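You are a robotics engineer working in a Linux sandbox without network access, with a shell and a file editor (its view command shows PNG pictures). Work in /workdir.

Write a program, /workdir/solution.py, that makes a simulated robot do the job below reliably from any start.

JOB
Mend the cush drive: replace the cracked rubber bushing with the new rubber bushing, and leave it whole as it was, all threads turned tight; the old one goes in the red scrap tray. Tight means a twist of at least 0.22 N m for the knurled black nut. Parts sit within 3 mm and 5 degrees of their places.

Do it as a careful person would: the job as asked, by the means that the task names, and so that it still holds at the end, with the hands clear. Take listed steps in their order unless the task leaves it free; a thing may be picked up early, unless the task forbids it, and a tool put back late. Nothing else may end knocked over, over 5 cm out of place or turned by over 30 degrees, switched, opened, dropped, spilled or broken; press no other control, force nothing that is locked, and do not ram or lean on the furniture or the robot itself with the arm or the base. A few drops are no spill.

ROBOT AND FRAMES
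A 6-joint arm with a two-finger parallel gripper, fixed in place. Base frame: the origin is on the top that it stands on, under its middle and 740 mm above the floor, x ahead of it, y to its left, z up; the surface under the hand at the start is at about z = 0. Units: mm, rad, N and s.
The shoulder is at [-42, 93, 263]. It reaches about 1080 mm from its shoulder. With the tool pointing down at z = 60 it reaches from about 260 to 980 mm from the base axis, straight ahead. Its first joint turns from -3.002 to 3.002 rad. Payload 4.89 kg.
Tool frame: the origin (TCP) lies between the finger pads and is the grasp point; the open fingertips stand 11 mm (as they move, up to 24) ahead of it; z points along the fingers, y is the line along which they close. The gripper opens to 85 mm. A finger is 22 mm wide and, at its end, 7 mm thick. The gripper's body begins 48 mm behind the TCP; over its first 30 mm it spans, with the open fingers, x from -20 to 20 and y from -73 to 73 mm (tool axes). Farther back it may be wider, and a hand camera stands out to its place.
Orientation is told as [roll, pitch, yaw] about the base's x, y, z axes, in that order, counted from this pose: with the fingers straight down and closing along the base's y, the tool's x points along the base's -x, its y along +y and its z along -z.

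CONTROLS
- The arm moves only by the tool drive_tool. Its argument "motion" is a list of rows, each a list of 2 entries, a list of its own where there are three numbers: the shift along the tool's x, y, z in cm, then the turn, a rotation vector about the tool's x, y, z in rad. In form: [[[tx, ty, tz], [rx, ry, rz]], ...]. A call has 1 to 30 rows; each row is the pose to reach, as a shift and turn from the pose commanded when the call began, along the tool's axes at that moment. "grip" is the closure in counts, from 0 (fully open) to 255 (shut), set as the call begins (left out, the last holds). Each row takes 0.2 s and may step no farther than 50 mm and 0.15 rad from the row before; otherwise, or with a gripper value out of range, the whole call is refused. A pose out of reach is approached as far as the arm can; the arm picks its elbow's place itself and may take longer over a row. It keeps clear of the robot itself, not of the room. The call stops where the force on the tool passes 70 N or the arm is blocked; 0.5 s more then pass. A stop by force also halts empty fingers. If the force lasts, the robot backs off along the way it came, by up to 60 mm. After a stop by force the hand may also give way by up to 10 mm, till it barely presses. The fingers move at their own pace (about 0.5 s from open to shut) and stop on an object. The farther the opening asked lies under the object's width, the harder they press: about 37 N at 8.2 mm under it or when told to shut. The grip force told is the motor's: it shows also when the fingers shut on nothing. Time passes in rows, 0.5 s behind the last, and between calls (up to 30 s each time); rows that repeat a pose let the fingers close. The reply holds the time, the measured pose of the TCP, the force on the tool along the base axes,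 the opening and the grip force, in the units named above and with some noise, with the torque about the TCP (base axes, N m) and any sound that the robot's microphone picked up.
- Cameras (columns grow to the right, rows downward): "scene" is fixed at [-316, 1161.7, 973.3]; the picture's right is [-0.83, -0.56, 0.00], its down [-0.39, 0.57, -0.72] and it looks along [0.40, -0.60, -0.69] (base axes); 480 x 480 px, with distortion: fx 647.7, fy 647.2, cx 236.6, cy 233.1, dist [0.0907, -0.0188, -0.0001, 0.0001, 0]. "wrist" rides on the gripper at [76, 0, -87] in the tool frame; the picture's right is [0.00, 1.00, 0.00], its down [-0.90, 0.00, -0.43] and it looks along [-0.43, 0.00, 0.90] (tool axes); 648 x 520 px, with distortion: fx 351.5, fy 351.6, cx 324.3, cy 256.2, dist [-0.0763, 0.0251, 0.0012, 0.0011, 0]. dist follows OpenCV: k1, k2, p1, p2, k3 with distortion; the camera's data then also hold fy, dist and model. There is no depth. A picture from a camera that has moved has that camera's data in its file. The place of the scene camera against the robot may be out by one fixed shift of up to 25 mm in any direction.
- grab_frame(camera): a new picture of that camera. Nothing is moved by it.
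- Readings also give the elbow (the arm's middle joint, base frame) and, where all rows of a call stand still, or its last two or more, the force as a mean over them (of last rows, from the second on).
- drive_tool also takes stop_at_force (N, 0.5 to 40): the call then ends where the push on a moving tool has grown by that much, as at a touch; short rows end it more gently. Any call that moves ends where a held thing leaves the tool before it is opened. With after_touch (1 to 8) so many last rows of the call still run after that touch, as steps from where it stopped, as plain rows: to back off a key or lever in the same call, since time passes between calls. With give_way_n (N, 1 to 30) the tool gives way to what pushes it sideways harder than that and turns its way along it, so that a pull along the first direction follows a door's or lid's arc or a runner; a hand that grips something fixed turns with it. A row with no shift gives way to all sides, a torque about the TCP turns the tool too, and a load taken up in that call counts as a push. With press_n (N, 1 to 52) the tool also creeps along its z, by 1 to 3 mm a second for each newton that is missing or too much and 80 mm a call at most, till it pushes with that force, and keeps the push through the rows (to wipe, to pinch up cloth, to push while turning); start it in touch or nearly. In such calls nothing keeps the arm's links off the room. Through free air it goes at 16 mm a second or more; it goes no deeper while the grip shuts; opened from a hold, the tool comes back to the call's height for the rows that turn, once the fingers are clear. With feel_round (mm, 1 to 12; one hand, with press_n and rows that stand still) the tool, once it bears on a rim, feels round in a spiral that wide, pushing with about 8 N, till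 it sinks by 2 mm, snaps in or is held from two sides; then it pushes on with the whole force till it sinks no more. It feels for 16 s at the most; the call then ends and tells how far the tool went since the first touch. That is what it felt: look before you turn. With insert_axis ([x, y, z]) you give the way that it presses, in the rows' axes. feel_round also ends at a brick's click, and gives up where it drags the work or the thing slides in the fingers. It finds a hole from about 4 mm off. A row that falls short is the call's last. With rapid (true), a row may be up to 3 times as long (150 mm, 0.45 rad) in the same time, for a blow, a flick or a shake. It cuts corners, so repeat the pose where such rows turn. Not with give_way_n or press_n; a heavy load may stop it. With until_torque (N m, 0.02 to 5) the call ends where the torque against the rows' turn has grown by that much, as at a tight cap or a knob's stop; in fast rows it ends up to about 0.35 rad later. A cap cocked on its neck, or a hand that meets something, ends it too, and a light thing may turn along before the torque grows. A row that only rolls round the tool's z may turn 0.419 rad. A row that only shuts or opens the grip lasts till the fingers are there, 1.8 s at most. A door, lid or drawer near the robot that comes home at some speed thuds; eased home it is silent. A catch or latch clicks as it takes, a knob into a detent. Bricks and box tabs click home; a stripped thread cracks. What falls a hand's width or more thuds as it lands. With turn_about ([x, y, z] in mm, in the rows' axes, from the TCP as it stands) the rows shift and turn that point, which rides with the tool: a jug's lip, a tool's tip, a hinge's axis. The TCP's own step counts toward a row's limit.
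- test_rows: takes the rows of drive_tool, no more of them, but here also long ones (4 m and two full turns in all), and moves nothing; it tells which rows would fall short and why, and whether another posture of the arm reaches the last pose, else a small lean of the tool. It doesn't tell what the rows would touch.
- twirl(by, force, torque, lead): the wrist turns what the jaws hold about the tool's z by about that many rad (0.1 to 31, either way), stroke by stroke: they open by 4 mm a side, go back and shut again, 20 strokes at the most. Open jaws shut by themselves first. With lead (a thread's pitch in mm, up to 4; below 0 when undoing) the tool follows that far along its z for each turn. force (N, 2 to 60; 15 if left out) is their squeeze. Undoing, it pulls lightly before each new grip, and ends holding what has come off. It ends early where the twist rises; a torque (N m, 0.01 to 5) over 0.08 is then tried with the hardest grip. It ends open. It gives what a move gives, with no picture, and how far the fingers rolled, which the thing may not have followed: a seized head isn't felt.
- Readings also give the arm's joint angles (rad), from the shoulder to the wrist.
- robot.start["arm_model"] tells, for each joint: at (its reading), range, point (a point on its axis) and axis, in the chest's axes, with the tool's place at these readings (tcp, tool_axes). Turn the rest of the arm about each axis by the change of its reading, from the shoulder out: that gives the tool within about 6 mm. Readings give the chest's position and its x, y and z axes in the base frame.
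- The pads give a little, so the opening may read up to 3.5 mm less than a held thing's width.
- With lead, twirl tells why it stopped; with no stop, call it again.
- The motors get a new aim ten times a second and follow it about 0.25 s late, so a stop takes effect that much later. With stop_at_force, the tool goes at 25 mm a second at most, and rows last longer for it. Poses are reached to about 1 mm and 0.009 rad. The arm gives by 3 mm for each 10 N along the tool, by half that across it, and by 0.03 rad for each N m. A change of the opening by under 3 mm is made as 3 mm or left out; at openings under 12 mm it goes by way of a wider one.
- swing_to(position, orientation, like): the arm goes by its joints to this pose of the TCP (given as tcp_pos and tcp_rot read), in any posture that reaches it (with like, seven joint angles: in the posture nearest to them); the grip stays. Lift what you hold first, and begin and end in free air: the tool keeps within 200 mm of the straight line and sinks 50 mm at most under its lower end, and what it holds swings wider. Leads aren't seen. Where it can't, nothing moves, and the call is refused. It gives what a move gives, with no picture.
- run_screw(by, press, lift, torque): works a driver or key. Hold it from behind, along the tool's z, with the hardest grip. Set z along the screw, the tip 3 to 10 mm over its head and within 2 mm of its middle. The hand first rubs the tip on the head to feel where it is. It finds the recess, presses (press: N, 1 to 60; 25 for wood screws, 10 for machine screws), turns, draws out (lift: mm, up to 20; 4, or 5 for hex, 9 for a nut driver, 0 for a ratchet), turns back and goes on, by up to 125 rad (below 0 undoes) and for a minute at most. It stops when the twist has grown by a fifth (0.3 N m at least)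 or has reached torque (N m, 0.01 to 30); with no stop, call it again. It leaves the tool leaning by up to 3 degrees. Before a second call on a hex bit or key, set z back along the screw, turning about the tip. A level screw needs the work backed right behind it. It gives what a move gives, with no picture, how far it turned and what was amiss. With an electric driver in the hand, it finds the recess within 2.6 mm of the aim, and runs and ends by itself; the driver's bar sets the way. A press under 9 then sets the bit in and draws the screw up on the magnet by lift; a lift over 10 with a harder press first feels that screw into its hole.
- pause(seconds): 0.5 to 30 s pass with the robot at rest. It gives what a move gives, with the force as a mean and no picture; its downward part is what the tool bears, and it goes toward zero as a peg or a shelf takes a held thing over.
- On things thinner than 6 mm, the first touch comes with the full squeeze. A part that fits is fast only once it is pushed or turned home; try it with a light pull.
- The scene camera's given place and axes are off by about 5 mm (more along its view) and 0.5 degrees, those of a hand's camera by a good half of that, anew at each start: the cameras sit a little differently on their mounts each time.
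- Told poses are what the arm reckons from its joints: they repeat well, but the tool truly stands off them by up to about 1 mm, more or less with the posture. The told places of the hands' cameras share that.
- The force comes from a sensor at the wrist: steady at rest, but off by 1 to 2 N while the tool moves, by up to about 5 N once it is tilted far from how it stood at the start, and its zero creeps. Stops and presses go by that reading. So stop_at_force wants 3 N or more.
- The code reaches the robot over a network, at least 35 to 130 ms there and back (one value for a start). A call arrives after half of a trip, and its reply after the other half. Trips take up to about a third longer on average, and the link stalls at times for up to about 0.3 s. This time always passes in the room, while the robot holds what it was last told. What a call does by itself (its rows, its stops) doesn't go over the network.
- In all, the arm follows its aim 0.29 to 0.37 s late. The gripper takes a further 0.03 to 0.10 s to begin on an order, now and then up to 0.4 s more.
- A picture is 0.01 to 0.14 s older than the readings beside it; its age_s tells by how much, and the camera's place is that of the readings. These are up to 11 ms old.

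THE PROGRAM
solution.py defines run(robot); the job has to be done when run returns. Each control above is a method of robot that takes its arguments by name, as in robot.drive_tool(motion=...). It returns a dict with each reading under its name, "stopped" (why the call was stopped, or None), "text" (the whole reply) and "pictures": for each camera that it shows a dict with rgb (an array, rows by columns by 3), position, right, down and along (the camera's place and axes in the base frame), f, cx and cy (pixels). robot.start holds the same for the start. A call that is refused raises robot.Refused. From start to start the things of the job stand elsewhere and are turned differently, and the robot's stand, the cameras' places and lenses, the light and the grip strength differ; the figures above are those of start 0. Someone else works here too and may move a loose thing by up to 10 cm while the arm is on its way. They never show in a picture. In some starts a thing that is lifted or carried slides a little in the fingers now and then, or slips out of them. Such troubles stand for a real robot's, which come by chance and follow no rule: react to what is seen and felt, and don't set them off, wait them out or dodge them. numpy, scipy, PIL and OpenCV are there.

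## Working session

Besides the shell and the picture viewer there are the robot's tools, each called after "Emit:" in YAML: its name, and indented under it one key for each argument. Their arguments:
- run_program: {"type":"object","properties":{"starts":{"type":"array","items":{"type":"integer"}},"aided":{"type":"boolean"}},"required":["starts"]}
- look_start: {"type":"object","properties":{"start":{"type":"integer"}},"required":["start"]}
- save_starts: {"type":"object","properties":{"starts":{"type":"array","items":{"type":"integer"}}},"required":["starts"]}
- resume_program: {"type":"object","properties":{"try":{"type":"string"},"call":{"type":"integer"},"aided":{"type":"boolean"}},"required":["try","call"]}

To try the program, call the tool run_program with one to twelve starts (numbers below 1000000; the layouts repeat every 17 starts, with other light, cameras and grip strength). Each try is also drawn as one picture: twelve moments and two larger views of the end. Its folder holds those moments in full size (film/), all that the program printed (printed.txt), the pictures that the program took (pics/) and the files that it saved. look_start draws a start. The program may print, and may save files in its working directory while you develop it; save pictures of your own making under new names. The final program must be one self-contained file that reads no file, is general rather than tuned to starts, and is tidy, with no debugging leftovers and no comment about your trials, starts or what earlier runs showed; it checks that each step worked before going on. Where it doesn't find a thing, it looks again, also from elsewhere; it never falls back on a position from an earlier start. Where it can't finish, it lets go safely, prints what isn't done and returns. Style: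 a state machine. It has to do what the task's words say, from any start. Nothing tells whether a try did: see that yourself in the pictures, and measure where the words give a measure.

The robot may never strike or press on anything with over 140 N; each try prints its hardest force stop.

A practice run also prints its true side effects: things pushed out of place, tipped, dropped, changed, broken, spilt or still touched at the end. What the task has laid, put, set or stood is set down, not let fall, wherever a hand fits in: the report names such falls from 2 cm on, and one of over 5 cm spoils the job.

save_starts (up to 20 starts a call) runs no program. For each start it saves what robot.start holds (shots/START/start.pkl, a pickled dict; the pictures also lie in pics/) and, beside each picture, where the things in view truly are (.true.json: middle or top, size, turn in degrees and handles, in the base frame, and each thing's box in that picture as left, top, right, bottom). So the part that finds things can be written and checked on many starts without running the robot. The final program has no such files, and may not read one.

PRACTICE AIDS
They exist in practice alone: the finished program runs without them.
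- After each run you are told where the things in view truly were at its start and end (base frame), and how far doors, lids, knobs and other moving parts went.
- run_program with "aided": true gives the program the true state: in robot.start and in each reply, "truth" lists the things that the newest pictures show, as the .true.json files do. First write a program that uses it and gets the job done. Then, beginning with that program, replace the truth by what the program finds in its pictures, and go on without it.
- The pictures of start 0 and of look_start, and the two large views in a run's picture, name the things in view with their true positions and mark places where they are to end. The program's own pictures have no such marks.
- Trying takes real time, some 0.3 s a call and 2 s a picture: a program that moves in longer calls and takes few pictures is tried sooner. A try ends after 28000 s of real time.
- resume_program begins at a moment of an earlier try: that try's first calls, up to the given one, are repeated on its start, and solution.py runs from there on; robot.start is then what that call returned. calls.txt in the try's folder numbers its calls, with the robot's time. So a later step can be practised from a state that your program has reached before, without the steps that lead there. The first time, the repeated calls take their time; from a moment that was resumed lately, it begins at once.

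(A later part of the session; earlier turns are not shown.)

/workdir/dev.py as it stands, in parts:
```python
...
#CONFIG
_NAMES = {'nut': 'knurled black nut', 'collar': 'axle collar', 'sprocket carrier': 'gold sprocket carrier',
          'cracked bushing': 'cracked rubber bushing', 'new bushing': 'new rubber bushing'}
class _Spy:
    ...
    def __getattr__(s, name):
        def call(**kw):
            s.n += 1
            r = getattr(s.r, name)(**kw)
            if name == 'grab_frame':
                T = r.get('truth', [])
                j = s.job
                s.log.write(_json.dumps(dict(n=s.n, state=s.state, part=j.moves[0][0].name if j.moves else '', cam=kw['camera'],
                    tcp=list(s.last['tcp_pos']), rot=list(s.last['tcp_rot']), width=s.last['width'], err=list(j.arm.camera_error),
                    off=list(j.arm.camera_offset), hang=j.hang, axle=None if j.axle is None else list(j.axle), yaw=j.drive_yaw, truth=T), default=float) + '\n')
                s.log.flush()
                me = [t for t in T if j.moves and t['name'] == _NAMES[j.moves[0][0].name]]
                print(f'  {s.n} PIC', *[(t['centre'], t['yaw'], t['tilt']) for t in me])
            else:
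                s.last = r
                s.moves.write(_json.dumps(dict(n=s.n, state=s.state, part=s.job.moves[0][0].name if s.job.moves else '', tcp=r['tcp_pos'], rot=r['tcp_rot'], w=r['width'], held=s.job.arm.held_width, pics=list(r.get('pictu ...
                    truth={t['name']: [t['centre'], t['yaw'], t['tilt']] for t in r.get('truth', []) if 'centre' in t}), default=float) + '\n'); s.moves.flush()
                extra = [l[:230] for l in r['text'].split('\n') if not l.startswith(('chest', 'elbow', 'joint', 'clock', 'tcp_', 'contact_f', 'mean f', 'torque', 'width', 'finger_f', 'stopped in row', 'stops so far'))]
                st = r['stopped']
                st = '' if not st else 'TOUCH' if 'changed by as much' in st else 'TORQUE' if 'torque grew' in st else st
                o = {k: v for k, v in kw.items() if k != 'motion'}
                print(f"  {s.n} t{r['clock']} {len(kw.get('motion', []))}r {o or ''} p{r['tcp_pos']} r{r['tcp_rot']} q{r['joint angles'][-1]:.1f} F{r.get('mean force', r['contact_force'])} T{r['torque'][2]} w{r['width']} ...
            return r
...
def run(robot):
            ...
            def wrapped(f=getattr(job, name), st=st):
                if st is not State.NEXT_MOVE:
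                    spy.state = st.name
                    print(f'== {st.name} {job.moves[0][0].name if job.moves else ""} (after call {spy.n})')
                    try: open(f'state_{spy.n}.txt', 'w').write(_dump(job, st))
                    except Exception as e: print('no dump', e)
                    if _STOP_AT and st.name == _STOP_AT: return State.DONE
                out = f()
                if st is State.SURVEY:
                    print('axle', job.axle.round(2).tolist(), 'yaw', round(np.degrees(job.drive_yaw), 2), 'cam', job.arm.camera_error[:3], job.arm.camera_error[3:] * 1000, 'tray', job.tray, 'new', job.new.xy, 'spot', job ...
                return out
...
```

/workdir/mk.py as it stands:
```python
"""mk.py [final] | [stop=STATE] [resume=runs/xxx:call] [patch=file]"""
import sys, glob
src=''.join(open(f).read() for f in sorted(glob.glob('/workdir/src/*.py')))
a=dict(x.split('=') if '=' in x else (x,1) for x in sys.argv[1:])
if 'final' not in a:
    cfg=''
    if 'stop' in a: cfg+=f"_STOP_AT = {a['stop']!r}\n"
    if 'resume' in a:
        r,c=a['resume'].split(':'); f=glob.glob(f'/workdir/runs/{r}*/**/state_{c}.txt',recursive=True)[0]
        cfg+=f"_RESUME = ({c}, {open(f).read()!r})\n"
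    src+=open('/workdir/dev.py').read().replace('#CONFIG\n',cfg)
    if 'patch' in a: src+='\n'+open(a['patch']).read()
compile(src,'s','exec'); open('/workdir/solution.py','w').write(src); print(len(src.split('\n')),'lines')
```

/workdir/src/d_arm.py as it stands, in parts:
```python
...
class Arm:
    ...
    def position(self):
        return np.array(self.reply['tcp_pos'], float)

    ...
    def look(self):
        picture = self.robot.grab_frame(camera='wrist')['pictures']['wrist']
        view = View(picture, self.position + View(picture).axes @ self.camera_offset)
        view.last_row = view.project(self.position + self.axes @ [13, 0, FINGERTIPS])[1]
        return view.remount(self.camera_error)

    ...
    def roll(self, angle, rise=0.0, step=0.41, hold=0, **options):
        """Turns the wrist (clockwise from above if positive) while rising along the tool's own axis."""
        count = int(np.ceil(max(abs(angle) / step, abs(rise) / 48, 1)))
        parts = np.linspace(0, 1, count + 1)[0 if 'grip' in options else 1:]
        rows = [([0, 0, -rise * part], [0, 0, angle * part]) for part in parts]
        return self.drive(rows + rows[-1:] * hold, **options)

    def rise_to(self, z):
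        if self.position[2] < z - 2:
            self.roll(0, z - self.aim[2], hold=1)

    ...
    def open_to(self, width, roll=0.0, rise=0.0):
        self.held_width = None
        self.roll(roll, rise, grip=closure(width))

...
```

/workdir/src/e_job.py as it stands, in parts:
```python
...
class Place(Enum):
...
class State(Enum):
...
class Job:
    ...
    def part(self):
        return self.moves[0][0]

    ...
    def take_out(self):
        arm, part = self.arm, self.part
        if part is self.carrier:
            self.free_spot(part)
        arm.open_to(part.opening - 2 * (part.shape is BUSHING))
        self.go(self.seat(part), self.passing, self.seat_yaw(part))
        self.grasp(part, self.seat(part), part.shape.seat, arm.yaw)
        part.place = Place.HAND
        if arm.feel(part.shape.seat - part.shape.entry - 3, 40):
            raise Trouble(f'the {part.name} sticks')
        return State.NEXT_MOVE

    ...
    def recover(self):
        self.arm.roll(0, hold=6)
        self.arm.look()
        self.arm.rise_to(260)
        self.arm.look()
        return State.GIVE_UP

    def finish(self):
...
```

```bash
cd /workdir; ls -la --time-style=full-iso runs/017_start*/printed.txt | awk '{print $7,$9}'; python3 - <<'E'
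import json
L=[json.loads(l) for l in open('runs/017_start7/moves.jsonl')]
for l in L[-12:]: print(l['n'],l['state'],l['tcp'],l['w'],l['pics'],{k[:8]:v for k,v in l['truth'].items() if 'carr' in k})
E
grep -h -E "offset|seat check|^[A-Z_]+:|== SEARCH|feel_round" runs/017_start*/printed.txt | cut -c1-120 | tr '\n' ';'
```

```text
08:40:34.264128232 runs/017_start0/printed.txt
08:41:04.619369710 runs/017_start2/printed.txt
08:40:30.483553494 runs/017_start3/printed.txt
08:40:19.124668820 runs/017_start4/printed.txt
08:40:27.609694375 runs/017_start6/printed.txt
08:32:31.710017404 runs/017_start7/printed.txt
66 TAKE_OUT [512.6, -185.6, 240.4] 37.6 [] {'gold spr': [[421.0, -357.0, 78.0], 135.0, 0]}
68 TAKE_OUT [512.6, -185.8, 240.4] 56.8 [] {'gold spr': [[421.0, -357.0, 78.0], 135.0, 0]}
69 TAKE_OUT [420.8, -357.8, 184.6] 56.8 [] {'gold spr': [[421.0, -357.0, 78.0], 135.0, 0]}
70 TAKE_OUT [421.3, -356.7, 129.7] 56.8 [] {'gold spr': [[421.0, -357.0, 78.0], 135.0, 0]}
71 TAKE_OUT [421.1, -356.7, 113.0] 56.8 [] {'gold spr': [[421.0, -357.0, 78.0], 135.0, 0]}
72 TAKE_OUT [420.9, -357.0, 113.0] 44.0 [] {'gold spr': [[421.0, -357.0, 78.0], 135.0, 0]}
73 TAKE_OUT [420.6, -356.5, 173.4] 44.0 [] {'gold spr': [[420.0, -357.0, 138.0], 135.0, 0]}
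74 PARK [420.9, -357.0, 216.3] 44.0 [] {'gold spr': [[421.0, -357.0, 181.0], 135.0, 0]}
75 PARK [513.5, -185.3, 101.7] 0.0 [] {'gold spr': [[506.0, -194.0, 27.0], 132.0, 2]}
76 RECOVER [513.3, -185.3, 101.6] 0.0 [] {'gold spr': [[501.0, -193.0, 21.0], 123.0, 0]}
78 RECOVER [513.5, -186.0, 260.2] 0.0 [] {'gold spr': [[501.0, -193.0, 21.0], 123.0, 0]}
80 GIVE_UP [513.6, -185.7, 340.0] 0.0 [] {'gold spr': [[501.0, -193.0, 21.0], 123.0, 0]}
offset [0.7 0.6];seat check [-0.3  0.2];offset [0.1 0.5];seat check [0.1 0.2];offset [-0.1  0.5];seat check [-0.2  0.3];offset [0.1 0.2];offset [-0.1  1.2];  109 t208.6 3r {'press_n': 12,'feel_round': 4} p[393.0,-498.5,90.0] r[0.0,0.0,1.586] q-2.8 F[-0.85,2.4,6.69] T0.03 w27.;seat check [-0.2 -0.1];offset [0.2 0.2];seat check [ 0.1 -0.4];offset [0.7 0.6];seat check [0.6 0.4];offset [-0.   0.9];offset [0.1 0.7];seat check [-0.2 -0.4];offset [1.  0.9];seat check [ 0.3 -0.4];offset [0.9 0.3];seat check [0.6 0.2];offset [-0.2  0.7];offset [-0.  -1.4];  109 t196.7 3r {'press_n': 12,'feel_round': 4} p[491.2,-314.5,90.5] r[-0.002,-0.005,-1.569] q0.7 F[-0.91,1.81,6.74] T0.;seat check [-0.3 -0.1];offset [-0.8 -0.8];seat check [-0.   0.1];offset [0.  0.1];seat check [-0.2 -0.1];offset [-0.1  0.3];offset [-0.2 -0.3];  110 t201.5 3r {'press_n': 12,'feel_round': 4} p[456.4,-351.0,89.2] r[0.006,0.014,-1.56] q0.6 F[-2.51,-1.85,6.57] T0.01;seat check [0.3 0.7];offset [ 0.1 -0.4];seat check [-0.  -0.2];offset [-0.2 -0.2];seat check [-0.2 -0.3];offset [0.2 0.5];PARK: the part slipped out of the fingers;
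```

View /workdir/runs/017_start7/film.png

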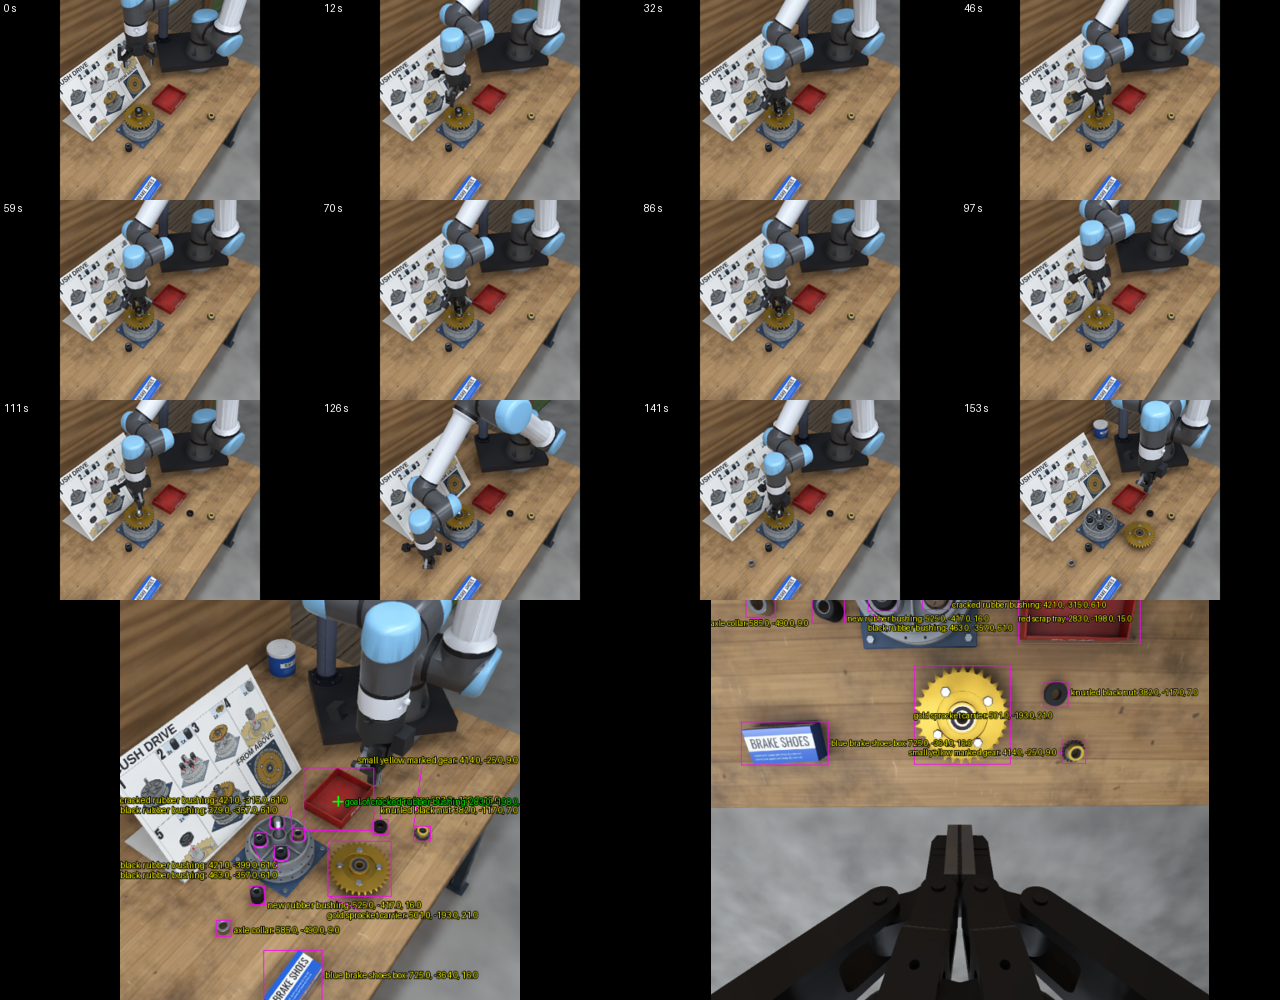

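```bash
cd /workdir && cat > an.py <<'E'
"""an.py RUN: slides and moved things"""
import json,glob,sys,numpy as np
from scipy.spatial.transform import Rotation as R
N={'nut': 'knurled black nut', 'collar': 'axle collar', 'sprocket carrier': 'gold sprocket carrier','cracked bushing': 'cracked rubber bushing', 'new bushing': 'new rubber bushing','':''}
for d in sorted(glob.glob(f'runs/{sys.argv[1]}_*')):
    L=[json.loads(l) for l in open(d+'/moves.jsonl')]
    last={};rel0=None;out=[]
    for l in L:
        me=N[l['part']]
        A=R.from_euler('xyz',l['rot']).as_matrix()@np.diag([-1.,1,-1])
        if l['held'] and l['w']>10 and me in l['truth'] and l['state'] not in('UNSCREW','SCREW_ON','TIGHTEN'):
            c,yaw,tilt=l['truth'][me]; rel=np.r_[(np.array(c)-l['tcp'])@A,(yaw-np.degrees(l['rot'][2])+180)%360-180,tilt]
            if rel0 is not None and rel0[0]==me and (abs(rel-rel0[1])[:3].max()>1.8 or abs(rel-rel0[1])[3:].max()>2.5): out.append(f"  slide {l['n']} {l['state']} {l['part']} {(rel-rel0[1]).round(1).tolist()} w{l['w']} z{l['tcp'][2]}")
            rel0=(me,rel)
        elif not l['held']: rel0=None
        for k,v in l['truth'].items():
            if k=='black rubber bushing': continue
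            if k in last and not(k==me and (l['held'] or last[k][2])) and np.linalg.norm(np.array(v[0])-last[k][0][0])>4: out.append(f"  moved {last[k][1]}..{l['n']} {l['state']} {l['part']}: {k} {last[k][0]} -> {v}")
            last[k]=(v,l['n'],k==me and l['held'])
    print(d); print('\n'.join(out))
E
python3 an.py 017; grep -h -A4 -B3 "feel_round" runs/017_start{2,4,6}/printed.txt | cut -c1-170
```

```text
runs/017_start0

runs/017_start2

runs/017_start3

runs/017_start4
  slide 92 SCRAP cracked bushing [0.2, -0.1, 3.0, 0.0, 0.0] w26.9 z260.1
runs/017_start6
  slide 76 PARK sprocket carrier [-0.2, 0.6, 3.2, 0.0, 0.0] w44.0 z101.2
  slide 109 FIT new bushing [0.2, 0.4, -0.8, 0.1, 3.0] w27.6 z107.1
  slide 110 FIT new bushing [-0.8, 0.1, 0.1, 4.5, -2.0] w27.2 z89.2
  slide 123 FIT sprocket carrier [1.0, -0.4, 0.7, -359.5, 0.0] w44.0 z186.1
runs/017_start7

offset [-0.1  1.2]
  107 t203.2 2r  p[393.1,-498.4,116.7] r[0.005,-0.002,1.585] q-2.8 F[-0.1,-0.3,-0.1] T0.03 w27.5  
  108 t204.7 7r {'stop_at_force': 6} p[393.0,-498.5,107.9] r[0.005,-0.002,1.585] q-2.8 F[-0.5,0.5,1.5] T0.02 w27.5 TOUCH 
  109 t208.6 3r {'press_n': 12,'feel_round': 4} p[393.0,-498.5,90.0] r[0.0,0.0,1.586] q-2.8 F[-0.85,2.4,6.69] T0.03 w27.5 stopped in row 3: it sank and bears again,or is 
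  110 t210.0 3r {'stop_at_force': 6} p[393.0,-498.5,90.0] r[0.0,0.002,1.586] q-2.8 F[0.1,-0.7,1.6] T0.03 w27.5 TOUCH 
  111 t211.4 2r {'grip': 143} p[393.0,-498.4,90.0] r[0.0,0.002,1.586] q-2.8 F[-0.13,-0.16,1.17] T0.03 w37.7  
  112 t213.0 4r  p[392.8,-498.3,209.1] r[0.0,0.002,1.586] q-2.8 F[0.2,0.0,-0.2] T-0.01 w37.7  
  113 PIC ([393.0, -499.0, 61.0], -99.0, 0)
--
offset [-0.  -1.4]
  107 t191.2 2r  p[491.9,-315.4,117.0] r[0.002,-0.002,-1.569] q0.7 F[-0.5,-0.3,-0.2] T0.01 w28.1  
  108 t192.5 7r {'stop_at_force': 6} p[491.7,-314.9,108.1] r[0.002,0.0,-1.569] q0.7 F[0.0,1.2,1.3] T0.01 w28.1 TOUCH 
  109 t196.7 3r {'press_n': 12,'feel_round': 4} p[491.2,-314.5,90.5] r[-0.002,-0.005,-1.569] q0.7 F[-0.91,1.81,6.74] T0.0 w28.1 stopped in row 3: it sank and bears again,
  110 t197.9 3r {'stop_at_force': 6} p[491.2,-314.5,90.5] r[0.0,-0.005,-1.569] q0.7 F[-1.0,1.0,0.8] T0.01 w28.1 TOUCH 
  111 t199.2 2r {'grip': 143} p[491.2,-314.5,90.4] r[0.0,-0.005,-1.569] q0.7 F[-0.35,0.61,0.37] T0.0 w37.6  
  112 t201.1 4r  p[490.9,-314.3,209.4] r[0.0,-0.007,-1.569] q0.7 F[0.0,-0.5,-0.5] T-0.01 w37.6  
  113 PIC ([491.0, -315.0, 61.0], -5.0, 0)
--
offset [-0.2 -0.3]
  108 t193.9 2r  p[457.0,-350.2,115.9] r[0.002,0.0,-1.568] q0.6 F[-0.6,-0.4,-0.3] T0.02 w27.6  
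  109 t195.2 7r {'stop_at_force': 6} p[456.7,-351.3,107.1] r[0.0,-0.002,-1.569] q0.6 F[-0.9,-1.7,-0.3] T0.01 w27.6 TOUCH 
  110 t201.5 3r {'press_n': 12,'feel_round': 4} p[456.4,-351.0,89.2] r[0.006,0.014,-1.56] q0.6 F[-2.51,-1.85,6.57] T0.01 w27.2 stopped in row 3: it sank and bears again,o
  111 t202.8 3r {'stop_at_force': 6} p[456.4,-351.0,89.2] r[0.006,0.014,-1.56] q0.6 F[-0.1,-0.3,0.8] T0.01 w27.2 TOUCH 
  112 t204.0 2r {'grip': 143} p[456.4,-351.0,89.1] r[0.006,0.014,-1.56] q0.6 F[-0.19,-0.36,0.03] T0.01 w37.2  
  113 t205.5 4r  p[455.9,-352.5,209.1] r[0.006,0.014,-1.56] q0.6 F[-0.3,-0.3,-0.8] T-0.01 w37.2  
  114 PIC ([457.0, -350.0, 61.0], -137.0, 0)
```

```bash
cd /workdir && python3 - <<'E'
def sub(f,a,b):
    s=open(f).read(); assert s.count(a)==1,(f,a,s.count(a)); open(f,'w').write(s.replace(a,b))
sub('dev.py','''_NAMES = {''','''_TRACE = open('trace.txt', 'w')
_print = print


def _trace(*a):
    _print(*a, file=_TRACE, flush=True)


def print(*a):
    _trace(*a)
    if str(a[0]).split(' ')[0] not in ('offset', 'seat', 'nut', 'twist', 'dbg'): _print(*a)


_NAMES = {''')
s=open('dev.py').read()
s=s.replace("print(f'  {s.n} PIC'","_trace(f'  {s.n} PIC'").replace('print(f"  {s.n} t{','_trace(f"  {s.n} t{').replace("print(f'== {st.name}","_trace(f'== {st.name}").replace("print('axle'","_trace('axle'")
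open('dev.py','w').write(s)
sub('src/e_job.py','''        self.arm.roll(0, hold=6)
        self.arm.look()
        self.arm.rise_to(260)
        self.arm.look()
        return State.GIVE_UP
''','''        arm, part = self.arm, self.part
        if arm.held_width or part.place is not Place.HAND:
            return State.GIVE_UP
        arm.open_to(part.opening + 2)
        arm.rise_to(260)
        part.place, part.xy = Place.BENCH, arm.position[:2]
        return State.SEARCH
''')
E
python3 mk.py
```

```text
1177 lines
```

Emit:
run_program:
  starts: [1,7,8,9,10,11,12,13,14,15,16,17]
  aided: true

```text
start 1: the program ran to its end; ended at 220 s after 119 calls; force stops 0; side effects: none; picture: runs/018_start1/film.png
truly, at the start (base frame, mm): new rubber bushing middle [671.0, -338.0, 16.0], turned 127.0 degrees; black rubber bushing middle [492.0, -315.0, 61.0], turned -45.0 degrees; gold sprocket carrier middle [534.0, -315.0, 78.0], turned -45.0 degrees; axle collar middle [534.0, -315.0, 108.0], turned -45.0 degrees; knurled black nut middle [534.0, -315.0, 124.0], turned -45.0 degrees; cracked rubber bushing middle [534.0, -357.0, 61.0], turned -45.0 degrees; red scrap tray inside top [672.0, -474.0, 4.0], turned -45.0 degrees; blue brake shoes box middle [230.0, -308.0, 16.0], turned -43.0 degrees
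truly, at the end (base frame, mm): new rubber bushing middle [534.0, -357.0, 61.0], turned 14.0 degrees; black rubber bushing middle [576.0, -315.0, 61.0], turned -45.0 degrees; black rubber bushing middle [534.0, -273.0, 61.0], turned -45.0 degrees; black rubber bushing middle [492.0, -315.0, 61.0], turned -45.0 degrees; gold sprocket carrier middle [332.0, -219.0, 21.0], turned -42.0 degrees; axle collar middle [466.0, -463.0, 9.0], turned -45.0 degrees; knurled black nut middle [399.0, -395.0, 7.0], turned 6.0 degrees; cracked rubber bushing middle [672.0, -470.0, 20.0], turned -45.0 degrees; red scrap tray inside top [672.0, -474.0, 4.0], turned -45.0 degrees; blue brake shoes box middle [230.0, -308.0, 16.0], turned -43.0 degrees; leaflet middle [737.0, -140.0, 133.0], turned -43.0 degrees; red scrap tray middle [672.0, -474.0, 15.0], turned -45.0 degrees
PICK_UP: the fingers missed the sprocket carrier
Not done: the sprocket carrier is not in the drive.
Not done: the collar is not in the drive.
Not done: the nut is not in the drive.
GIVE_UP: stopped in row 3: the held thing left the tool; the commanded pose is now the measured one

start 7: the program ran to its end; ended at 192 s after 103 calls; force stops 0; side effects: none; picture: runs/018_start7/film.png
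truly, at the start (base frame, mm): new rubber bushing middle [525.0, -417.0, 16.0], turned -74.0 degrees; black rubber bushing middle [463.0, -357.0, 61.0], turned 135.0 degrees; gold sprocket carrier middle [421.0, -357.0, 78.0], turned 135.0 degrees; axle collar middle [421.0, -357.0, 108.0], turned 135.0 degrees; knurled black nut middle [421.0, -357.0, 124.0], turned 135.0 degrees; red scrap tray inside top [283.0, -198.0, 4.0], turned 135.0 degrees; leaflet middle [247.0, -491.0, 133.0], turned 136.0 degrees; red scrap tray middle [283.0, -198.0, 15.0], turned 135.0 degrees
truly, at the end (base frame, mm): new rubber bushing middle [466.0, -477.0, 16.0], turned -69.0 degrees; black rubber bushing middle [379.0, -357.0, 61.0], turned 135.0 degrees; black rubber bushing middle [421.0, -399.0, 61.0], turned 135.0 degrees; black rubber bushing middle [463.0, -357.0, 61.0], turned 135.0 degrees; gold sprocket carrier middle [513.0, -185.0, 21.0], turned 135.0 degrees; axle collar middle [585.0, -490.0, 9.0], turned 113.0 degrees; knurled black nut middle [382.0, -117.0, 7.0], turned -143.0 degrees; cracked rubber bushing middle [281.0, -201.0, 20.0], turned 135.0 degrees; red scrap tray inside top [283.0, -198.0, 4.0], turned 135.0 degrees; leaflet middle [247.0, -491.0, 133.0], turned 136.0 degrees; blue brake shoes box middle [725.0, -364.0, 16.0], turned 137.0 degrees
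PICK_UP: the fingers missed the new bushing
Not done: the new bushing is not in the drive.
Not done: the sprocket carrier is not in the drive.
Not done: the collar is not in the drive.
Not done: the nut is not in the drive.

start 8: the program ran to its end; ended at 353 s after 186 calls; force stops 0; side effects: none; picture: runs/018_start8/film.png
truly, at the start (base frame, mm): new rubber bushing middle [257.0, -360.0, 16.0], turned -82.0 degrees; black rubber bushing middle [463.0, -357.0, 61.0], turned 135.0 degrees; gold sprocket carrier middle [421.0, -357.0, 78.0], turned 135.0 degrees; axle collar middle [421.0, -357.0, 108.0], turned 135.0 degrees; knurled black nut middle [421.0, -357.0, 124.0], turned 135.0 degrees; red scrap tray inside top [283.0, -198.0, 4.0], turned 135.0 degrees; small yellow marked gear middle [414.0, -25.0, 9.0], turned 130.0 degrees
truly, at the end (base frame, mm): black rubber bushing middle [463.0, -357.0, 61.0], turned 135.0 degrees; gold sprocket carrier middle [421.0, -357.0, 78.0], turned 135.0 degrees; axle collar middle [421.0, -357.0, 108.0], turned 135.0 degrees; knurled black nut middle [421.0, -357.0, 124.0], turned -39.0 degrees; cracked rubber bushing middle [282.0, -200.0, 20.0], turned 135.0 degrees; red scrap tray inside top [283.0, -198.0, 4.0], turned 135.0 degrees; red scrap tray middle [283.0, -198.0, 15.0], turned 135.0 degrees; leaflet middle [139.0, -546.0, 133.0], turned 148.0 degrees; blue brake shoes box middle [725.0, -364.0, 16.0], turned 137.0 degrees
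The cush drive is mended.

start 9: the program ran to its end; ended at 378 s after 201 calls; force stops 0; side effects: none; picture: runs/018_start9/film.png
truly, at the start (base frame, mm): new rubber bushing middle [561.0, -194.0, 16.0], turned 79.0 degrees; black rubber bushing middle [534.0, -273.0, 61.0], turned -45.0 degrees; gold sprocket carrier middle [534.0, -315.0, 78.0], turned -45.0 degrees; axle collar middle [534.0, -315.0, 108.0], turned -45.0 degrees; knurled black nut middle [534.0, -315.0, 124.0], turned -45.0 degrees; cracked rubber bushing middle [534.0, -357.0, 61.0], turned -45.0 degrees; red scrap tray inside top [672.0, -474.0, 4.0], turned -45.0 degrees; leaflet middle [812.0, -148.0, 133.0], turned -62.0 degrees
truly, at the end (base frame, mm): new rubber bushing middle [534.0, -356.0, 61.0], turned -104.0 degrees; gold sprocket carrier middle [534.0, -315.0, 78.0], turned -45.0 degrees; axle collar middle [534.0, -315.0, 108.0], turned -46.0 degrees; knurled black nut middle [534.0, -315.0, 124.0], turned -151.0 degrees; cracked rubber bushing middle [671.0, -471.0, 20.0], turned -45.0 degrees; red scrap tray inside top [672.0, -474.0, 4.0], turned -45.0 degrees; red scrap tray middle [672.0, -474.0, 15.0], turned -45.0 degrees; leaflet middle [812.0, -148.0, 133.0], turned -62.0 degrees; blue brake shoes box middle [230.0, -308.0, 16.0], turned -43.0 degrees
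FIT: the part slipped out of the fingers
The cush drive is mended.

start 10: the program ran to its end; ended at 224 s after 120 calls; force stops 0; side effects: none; picture: runs/018_start10/film.png
truly, at the start (base frame, mm): new rubber bushing middle [893.0, -121.0, 16.0], turned -179.0 degrees; black rubber bushing middle [630.0, -85.0, 61.0], turned -180.0 degrees; black rubber bushing middle [630.0, -25.0, 61.0], turned -180.0 degrees; gold sprocket carrier middle [600.0, -55.0, 78.0], turned -180.0 degrees; axle collar middle [600.0, -55.0, 108.0], turned -180.0 degrees; knurled black nut middle [600.0, -55.0, 124.0], turned -180.0 degrees; cracked rubber bushing middle [570.0, -25.0, 61.0], turned -180.0 degrees; red scrap tray inside top [390.0, -40.0, 4.0], turned -180.0 degrees; small yellow marked gear middle [360.0, 175.0, 9.0], turned 175.0 degrees; red scrap tray middle [390.0, -40.0, 15.0], turned -180.0 degrees
truly, at the end (base frame, mm): new rubber bushing middle [893.0, -121.0, 16.0], turned -179.0 degrees; black rubber bushing middle [570.0, -85.0, 61.0], turned -180.0 degrees; black rubber bushing middle [630.0, -85.0, 61.0], turned -180.0 degrees; black rubber bushing middle [630.0, -25.0, 61.0], turned -180.0 degrees; gold sprocket carrier middle [488.0, 133.0, 21.0], turned -157.0 degrees; axle collar middle [633.0, 101.0, 9.0], turned -153.0 degrees; knurled black nut middle [764.0, -51.0, 7.0], turned -119.0 degrees; cracked rubber bushing middle [392.0, -43.0, 20.0], turned -180.0 degrees; red scrap tray inside top [390.0, -40.0, 4.0], turned 180.0 degrees; leaflet middle [660.0, -318.0, 133.0], turned 174.0 degrees; red scrap tray middle [390.0, -40.0, 15.0], turned 180.0 degrees
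SEARCH: the new bushing was not found
Not done: the new bushing is not in the drive.
Not done: the sprocket carrier is not in the drive.
Not done: the collar is not in the drive.
Not done: the nut is not in the drive.

start 11: the program ran to its end; ended at 144 s after 76 calls; force stops 0; side effects: none; picture: runs/018_start11/film.png
truly, at the start (base frame, mm): new rubber bushing middle [745.0, 52.0, 16.0], turned -122.0 degrees; black rubber bushing middle [630.0, 125.0, 61.0], turned 180.0 degrees; gold sprocket carrier middle [600.0, 95.0, 78.0], turned 180.0 degrees; axle collar middle [600.0, 95.0, 108.0], turned 180.0 degrees; knurled black nut middle [600.0, 95.0, 124.0], turned 180.0 degrees; red scrap tray inside top [390.0, 110.0, 4.0], turned 180.0 degrees; red scrap tray middle [390.0, 110.0, 15.0], turned 180.0 degrees; leaflet middle [689.0, -173.0, 133.0], turned -165.0 degrees; small yellow marked gear middle [360.0, 325.0, 9.0], turned 174.0 degrees
truly, at the end (base frame, mm): new rubber bushing middle [745.0, 52.0, 16.0], turned -122.0 degrees; black rubber bushing middle [630.0, 125.0, 61.0], turned 180.0 degrees; gold sprocket carrier middle [600.0, 95.0, 78.0], turned 180.0 degrees; axle collar middle [600.0, 95.0, 108.0], turned 180.0 degrees; knurled black nut middle [600.0, 95.0, 133.0], turned -101.0 degrees; red scrap tray inside top [390.0, 110.0, 4.0], turned 180.0 degrees; leaflet middle [689.0, -173.0, 133.0], turned -165.0 degrees; red scrap tray middle [390.0, 110.0, 15.0], turned 180.0 degrees
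PARK: the part slipped out of the fingers
SEARCH: the nut was not found
Not done: the nut is not on the bench.
Not done: the collar is not on the bench.
Not done: the sprocket carrier is not on the bench.
Not done: the cracked bushing is not in the scrap tray.
Not done: the new bushing is not in the drive.
Not done: the sprocket carrier is not in the drive.
Not done: the collar is not in the drive.
Not done: the nut is not in the drive.

start 12: the program ran to its end; ended at 192 s after 110 calls; force stops 0; side effects: none; picture: runs/018_start12/film.png
truly, at the start (base frame, mm): new rubber bushing middle [645.0, -273.0, 16.0], turned 76.0 degrees; black rubber bushing middle [449.0, -357.0, 61.0], turned 135.0 degrees; gold sprocket carrier middle [491.0, -357.0, 78.0], turned 135.0 degrees; axle collar middle [491.0, -357.0, 108.0], turned 135.0 degrees; knurled black nut middle [491.0, -357.0, 124.0], turned 135.0 degrees; cracked rubber bushing middle [491.0, -315.0, 61.0], turned 135.0 degrees; red scrap tray inside top [354.0, -198.0, 4.0], turned 135.0 degrees; leaflet middle [312.0, -566.0, 133.0], turned 118.0 degrees
truly, at the end (base frame, mm): new rubber bushing middle [645.0, -273.0, 16.0], turned 76.0 degrees; black rubber bushing middle [449.0, -357.0, 61.0], turned 135.0 degrees; black rubber bushing middle [491.0, -399.0, 61.0], turned 135.0 degrees; black rubber bushing middle [533.0, -357.0, 61.0], turned 135.0 degrees; gold sprocket carrier middle [653.0, -847.0, 21.0], turned 111.0 degrees; axle collar middle [575.0, -257.0, 9.0], turned 22.0 degrees; knurled black nut middle [543.0, -194.0, 7.0], turned 125.0 degrees; cracked rubber bushing middle [491.0, -315.0, 61.0], turned 135.0 degrees; red scrap tray inside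 top [354.0, -198.0, 4.0], turned 135.0 degrees; leaflet middle [312.0, -566.0, 133.0], turned 118.0 degrees
PARK: the part slipped out of the fingers
SEARCH: the sprocket carrier was not found
Not done: the sprocket carrier is not on the bench.
Not done: the cracked bushing is not in the scrap tray.
Not done: the new bushing is not in the drive.
Not done: the sprocket carrier is not in the drive.
Not done: the collar is not in the drive.
Not done: the nut is not in the drive.

start 13: the program ran to its end; ended at 232 s after 136 calls; force stops 0; side effects: none; picture: runs/018_start13/film.png
truly, at the start (base frame, mm): new rubber bushing middle [291.0, 696.0, 16.0], turned -148.0 degrees; black rubber bushing middle [125.0, 630.0, 61.0], turned -90.0 degrees; gold sprocket carrier middle [155.0, 600.0, 78.0], turned -90.0 degrees; axle collar middle [155.0, 600.0, 108.0], turned -90.0 degrees; knurled black nut middle [155.0, 600.0, 124.0], turned -90.0 degrees; red scrap tray inside top [140.0, 390.0, 4.0], turned -90.0 degrees; leaflet middle [487.0, 698.0, 133.0], turned -101.0 degrees; red scrap tray middle [140.0, 390.0, 15.0], turned -90.0 degrees
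truly, at the end (base frame, mm): new rubber bushing middle [279.0, 672.0, 14.0], turned 156.0 degrees; black rubber bushing middle [185.0, 570.0, 61.0], turned -90.0 degrees; black rubber bushing middle [185.0, 630.0, 61.0], turned -90.0 degrees; black rubber bushing middle [125.0, 630.0, 61.0], turned -90.0 degrees; gold sprocket carrier middle [192.0, 796.0, 21.0], turned -90.0 degrees; axle collar middle [51.0, 748.0, 9.0], turned 8.0 degrees; knurled black nut middle [-1.0, 616.0, 7.0], turned -5.0 degrees; cracked rubber bushing middle [125.0, 570.0, 61.0], turned -90.0 degrees; red scrap tray inside top [140.0, 390.0, 4.0], turned -90.0 degrees; small yellow marked gear middle [-75.0, 360.0, 9.0], turned -96.0 degrees; red scrap tray middle [140.0, 390.0, 15.0], turned -90.0 degrees
PARK: the part slipped out of the fingers
TAKE_OUT: the part slipped out of the fingers
SCRAP: the part slipped out of the fingers
SEARCH: a pose was out of reach
Not done: the cracked bushing is not in the scrap tray.
Not done: the new bushing is not in the drive.
Not done: the sprocket carrier is not in the drive.
Not done: the collar is not in the drive.
Not done: the nut is not in the drive.
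GIVE_UP: a pose was out of reach

start 14: the program ran to its end; ended at 353 s after 193 calls; force stops 0; side effects: none; picture: runs/018_start14/film.png
truly, at the start (base frame, mm): new rubber bushing middle [348.0, 360.0, 16.0], turned 40.0 degrees; black rubber bushing middle [357.0, 449.0, 61.0], turned -135.0 degrees; gold sprocket carrier middle [357.0, 491.0, 78.0], turned -135.0 degrees; axle collar middle [357.0, 491.0, 108.0], turned -135.0 degrees; knurled black nut middle [357.0, 491.0, 124.0], turned -135.0 degrees; cracked rubber bushing middle [315.0, 491.0, 61.0], turned -135.0 degrees; red scrap tray inside top [198.0, 354.0, 4.0], turned -135.0 degrees; leaflet middle [488.0, 238.0, 133.0], turned -144.0 degrees
truly, at the end (base frame, mm): new rubber bushing middle [315.0, 491.0, 61.0], turned -28.0 degrees; gold sprocket carrier middle [357.0, 491.0, 78.0], turned -135.0 degrees; axle collar middle [357.0, 491.0, 108.0], turned -113.0 degrees; knurled black nut middle [357.0, 491.0, 124.0], turned 131.0 degrees; cracked rubber bushing middle [201.0, 353.0, 20.0], turned -135.0 degrees; red scrap tray inside top [198.0, 354.0, 4.0], turned -135.0 degrees; leaflet middle [488.0, 238.0, 133.0], turned -144.0 degrees; red scrap tray middle [198.0, 354.0, 15.0], turned -135.0 degrees; blue brake shoes box middle [364.0, 795.0, 16.0], turned -133.0 degrees
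The cush drive is mended.

start 15: the program ran to its end; ended at 222 s after 114 calls; force stops 0; side effects: cd bush0 is still touched; picture: runs/018_start15/film.png
truly, at the start (base frame, mm): new rubber bushing middle [733.0, -216.0, 16.0], turned -100.0 degrees; black rubber bushing middle [569.0, -322.0, 61.0], turned 135.0 degrees; gold sprocket carrier middle [527.0, -322.0, 78.0], turned 135.0 degrees; axle collar middle [527.0, -322.0, 108.0], turned 135.0 degrees; knurled black nut middle [527.0, -322.0, 124.0], turned 135.0 degrees; red scrap tray inside top [389.0, -163.0, 4.0], turned 135.0 degrees; leaflet middle [241.0, -437.0, 133.0], turned 128.0 degrees
truly, at the end (base frame, mm): new rubber bushing middle [532.0, -290.0, 313.0], turned -129.0 degrees; black rubber bushing middle [485.0, -322.0, 61.0], turned 135.0 degrees; black rubber bushing middle [527.0, -364.0, 61.0], turned 135.0 degrees; black rubber bushing middle [569.0, -322.0, 61.0], turned 135.0 degrees; gold sprocket carrier middle [647.0, -478.0, 21.0], turned 135.0 degrees; axle collar middle [707.0, -343.0, 9.0], turned 112.0 degrees; knurled black nut middle [608.0, -186.0, 7.0], turned -141.0 degrees; cracked rubber bushing middle [388.0, -165.0, 20.0], turned 135.0 degrees; red scrap tray inside top [389.0, -163.0, 4.0], turned 135.0 degrees; red scrap tray middle [389.0, -163.0, 15.0], turned 135.0 degrees; leaflet middle [241.0, -437.0, 133.0], turned 128.0 degrees; blue brake shoes box middle [831.0, -329.0, 16.0], turned 137.0 degrees
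FIT: the new bushing does not go home
Not done: the new bushing is not in the drive.
Not done: the sprocket carrier is not in the drive.
Not done: the collar is not in the drive.
Not done: the nut is not in the drive.

start 16: the program ran to its end; ended at 370 s after 199 calls; force stops 0; side effects: none; picture: runs/018_start16/film.png
truly, at the start (base frame, mm): new rubber bushing middle [207.0, 775.0, 16.0], turned -93.0 degrees; black rubber bushing middle [175.0, 580.0, 61.0], turned -90.0 degrees; gold sprocket carrier middle [205.0, 550.0, 78.0], turned -90.0 degrees; axle collar middle [205.0, 550.0, 108.0], turned -90.0 degrees; knurled black nut middle [205.0, 550.0, 124.0], turned -90.0 degrees; red scrap tray inside top [190.0, 340.0, 4.0], turned -90.0 degrees; leaflet middle [423.0, 497.0, 133.0], turned -90.0 degrees; red scrap tray middle [190.0, 340.0, 15.0], turned -90.0 degrees
truly, at the end (base frame, mm): black rubber bushing middle [175.0, 580.0, 61.0], turned -90.0 degrees; gold sprocket carrier middle [205.0, 550.0, 78.0], turned -90.0 degrees; axle collar middle [205.0, 550.0, 108.0], turned -90.0 degrees; knurled black nut middle [205.0, 550.0, 124.0], turned 126.0 degrees; cracked rubber bushing middle [192.0, 342.0, 20.0], turned -90.0 degrees; red scrap tray inside top [190.0, 340.0, 4.0], turned -90.0 degrees; leaflet middle [423.0, 497.0, 133.0], turned -90.0 degrees; red scrap tray middle [190.0, 340.0, 15.0], turned -90.0 degrees; blue brake shoes box middle [-5.0, 770.0, 16.0], turned -88.0 degrees
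The cush drive is mended.

start 17: the program ran to its end; ended at 204 s after 118 calls; force stops 0; side effects: none; picture: runs/018_start17/film.png
truly, at the start (base frame, mm): new rubber bushing middle [278.0, 594.0, 16.0], turned -83.0 degrees; black rubber bushing middle [125.0, 630.0, 61.0], turned -90.0 degrees; gold sprocket carrier middle [155.0, 600.0, 78.0], turned -90.0 degrees; axle collar middle [155.0, 600.0, 108.0], turned -90.0 degrees; knurled black nut middle [155.0, 600.0, 124.0], turned -90.0 degrees; red scrap tray inside top [140.0, 390.0, 4.0], turned -90.0 degrees; leaflet middle [474.0, 552.0, 133.0], turned -81.0 degrees; red scrap tray middle [140.0, 390.0, 15.0], turned -90.0 degrees
truly, at the end (base frame, mm): new rubber bushing middle [125.0, 570.0, 61.0], turned 147.0 degrees; black rubber bushing middle [185.0, 570.0, 61.0], turned -90.0 degrees; black rubber bushing middle [185.0, 630.0, 61.0], turned -90.0 degrees; black rubber bushing middle [125.0, 630.0, 61.0], turned -90.0 degrees; gold sprocket carrier middle [250.0, 781.0, 21.0], turned -93.0 degrees; axle collar middle [52.0, 749.0, 9.0], turned -112.0 degrees; knurled black nut middle [3.0, 620.0, 7.0], turned -4.0 degrees; cracked rubber bushing middle [144.0, 392.0, 20.0], turned -90.0 degrees; red scrap tray inside top [140.0, 390.0, 4.0], turned -90.0 degrees; blue brake shoes box middle [-55.0, 820.0, 16.0], turned -88.0 degrees; leaflet middle [474.0, 552.0, 133.0], turned -81.0 degrees
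PICK_UP: the fingers missed the sprocket carrier
Not done: the sprocket carrier is not in the drive.
Not done: the collar is not in the drive.
Not done: the nut is not in the drive.
```

```bash
cd /workdir; python3 an.py 018 | cut -c1-190; for s in 9 11 12 13; do echo "--- $s"; grep -B2 -A3 "left the tool" runs/018_start$s/trace.txt | grep -v "^==" | cut -c1-130; done
```

```text
runs/018_start1
  slide 89 SCRAP cracked bushing [0.5, 0.3, 3.5, 0.0, 1.0] w26.8 z260.3
  moved 114..116 PICK_UP sprocket carrier: gold sprocket carrier [[378.0, -194.0, 21.0], -45.0, 0] -> [[329.0, -215.0, 21.0], -42.0, 0]
  moved 117..118 PICK_UP sprocket carrier: gold sprocket carrier [[329.0, -215.0, 21.0], -42.0, 0] -> [[332.0, -219.0, 21.0], -42.0, 0]
runs/018_start10
  slide 57 PARK collar [0.5, -0.2, -0.6, 5.0, 0.0] w25.6 z239.7
runs/018_start11

runs/018_start12

runs/018_start13
  moved 112..113 SCRAP cracked bushing: new rubber bushing [[291.0, 697.0, 16.0], -148.0, 0] -> [[279.0, 672.0, 14.0], 156.0, 90]
runs/018_start14

runs/018_start15
  slide 108 FIT new bushing [2.2, 0.3, -1.9, -3.3, 15.0] w28.0 z102.4
  slide 110 FIT new bushing [0.2, 0.0, -0.4, -3.2, 1.0] w27.7 z102.0
runs/018_start16

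runs/018_start17
  moved 113..115 PICK_UP sprocket carrier: gold sprocket carrier [[191.0, 796.0, 21.0], -90.0, 0] -> [[263.0, 780.0, 21.0], -93.0, 0]
  moved 116..117 PICK_UP sprocket carrier: gold sprocket carrier [[263.0, 780.0, 21.0], -93.0, 0] -> [[250.0, 781.0, 21.0], -93.0, 0]
runs/018_start7
  moved 98..100 PICK_UP new bushing: new rubber bushing [[525.0, -417.0, 16.0], -74.0, 0] -> [[482.0, -460.0, 16.0], -70.0, 0]
  moved 100..101 PICK_UP new bushing: new rubber bushing [[482.0, -460.0, 16.0], -70.0, 0] -> [[466.0, -477.0, 16.0], -69.0, 0]
runs/018_start8
  slide 106 FIT new bushing [1.2, -0.0, -0.1, 0.0, 3.0] w28.1 z107.5
  slide 107 FIT new bushing [0.4, 0.2, -0.8, 2.4, 8.0] w28.1 z101.6
  slide 109 FIT new bushing [-1.4, -0.2, -0.7, 0.7, -10.0] w28.1 z88.9
runs/018_start9
  slide 104 FIT new bushing [0.4, 0.6, 2.5, -3.1, 0.0] w27.4 z203.7
--- 9
  122 t231.1 2r {'grip': 255} p[382.9,-190.3,56.7] r[0.002,-0.003,0.789] q-1.7 F[-0.71,0.38,0.98] T0.04 w44.0  
  123 t232.6 5r  p[382.8,-190.7,204.3] r[-0.002,0.002,0.789] q-1.7 F[0.0,-0.1,0.0] T-0.02 w0.0 stopped in row 4: the held thing le
FIT: the part slipped out of the fingers
  124 t234.2 2r {'grip': 81} p[383.1,-190.7,204.2] r[0.002,0.002,0.789] q-1.7 F[0.1,0.01,-0.27] T-0.01 w58.8  
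--- 11
  43 t93.2 1r {'stop_at_force': 12} p[599.6,94.7,165.1] r[-0.002,0.001,2.723] q-2.8 F[0.3,-0.2,-1.9] T0.0 w33.2  
  44 t94.4 3r  p[599.6,94.9,239.6] r[-0.002,0.001,2.723] q-2.8 F[0.6,-0.6,-1.1] T-0.01 w0.0 stopped in row 3: the held thing left 
PARK: the part slipped out of the fingers
  45 t95.9 2r {'grip': 113} p[599.6,94.9,239.4] r[-0.002,0.001,2.723] q-2.8 F[0.54,-0.54,-1.09] T-0.01 w47.6  
--- 12
  76 t148.4 2r  p[490.3,-356.5,217.0] r[0.0,-0.005,-2.362] q1.4 F[-0.7,0.8,-5.6] T0.0 w44.0  
  77 t150.3 10r  p[614.3,-513.6,215.6] r[0.002,0.0,-2.361] q1.4 F[-0.3,0.1,-0.6] T-0.01 w0.0 stopped in row 7: the held thing left
PARK: the part slipped out of the fingers
  78 t151.8 2r {'grip': 81} p[614.4,-513.5,215.4] r[0.002,0.0,-2.361] q1.4 F[-0.41,0.19,-0.35] T0.0 w58.5  
--- 13
  57 t113.7 3r  p[154.9,600.6,240.2] r[0.001,0.002,-2.295] q-2.8 F[0.0,0.2,-0.8] T-0.01 w25.2  
  58 t115.2 5r  p[50.3,748.4,239.9] r[0.005,0.002,-2.295] q-2.6 F[0.0,0.2,0.1] T0.02 w0.0 stopped in row 5: the held thing left th
PARK: the part slipped out of the fingers
  59 t116.7 2r {'grip': 135} p[50.3,748.4,239.7] r[0.004,0.002,-2.295] q-2.6 F[0.17,0.13,0.25] T0.01 w40.0  
--
  99 t177.0 1r {'stop_at_force': 7} p[125.4,570.5,90.2] r[0.0,0.0,0.791] q0.4 F[-0.3,0.4,0.7] T0.02 w37.7  
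  100 t178.3 2r {'grip': 255} p[125.4,570.4,90.2] r[0.0,0.0,0.791] q0.4 F[-0.2,0.05,0.82] T0.02 w26.6  
  101 t179.8 1r {'stop_at_force': 40} p[125.6,570.3,113.0] r[0.0,0.0,0.791] q0.4 F[-0.3,0.0,0.1] T0.0 w0.0 stopped in row 1: the h
TAKE_OUT: the part slipped out of the fingers
  102 t181.4 2r {'grip': 131} p[125.6,570.3,113.0] r[0.0,0.0,0.791] q0.4 F[-0.24,0.01,0.18] T0.0 w40.7  
--
  112 t196.1 2r {'grip': 255} p[290.3,696.7,44.8] r[-0.003,-0.003,2.747] q-1.7 F[0.11,0.01,1.06] T0.01 w27.8  
  113 t197.7 6r  p[291.2,696.1,246.6] r[-0.005,-0.003,2.747] q-1.7 F[-0.3,0.1,0.0] T-0.01 w0.0 stopped in row 5: the held thing le
SCRAP: the part slipped out of the fingers
  114 t199.0 2r {'grip': 131} p[291.3,696.1,246.6] r[-0.003,-0.003,2.747] q-1.7 F[-0.25,0.07,-0.13] T-0.01 w41.1  
```

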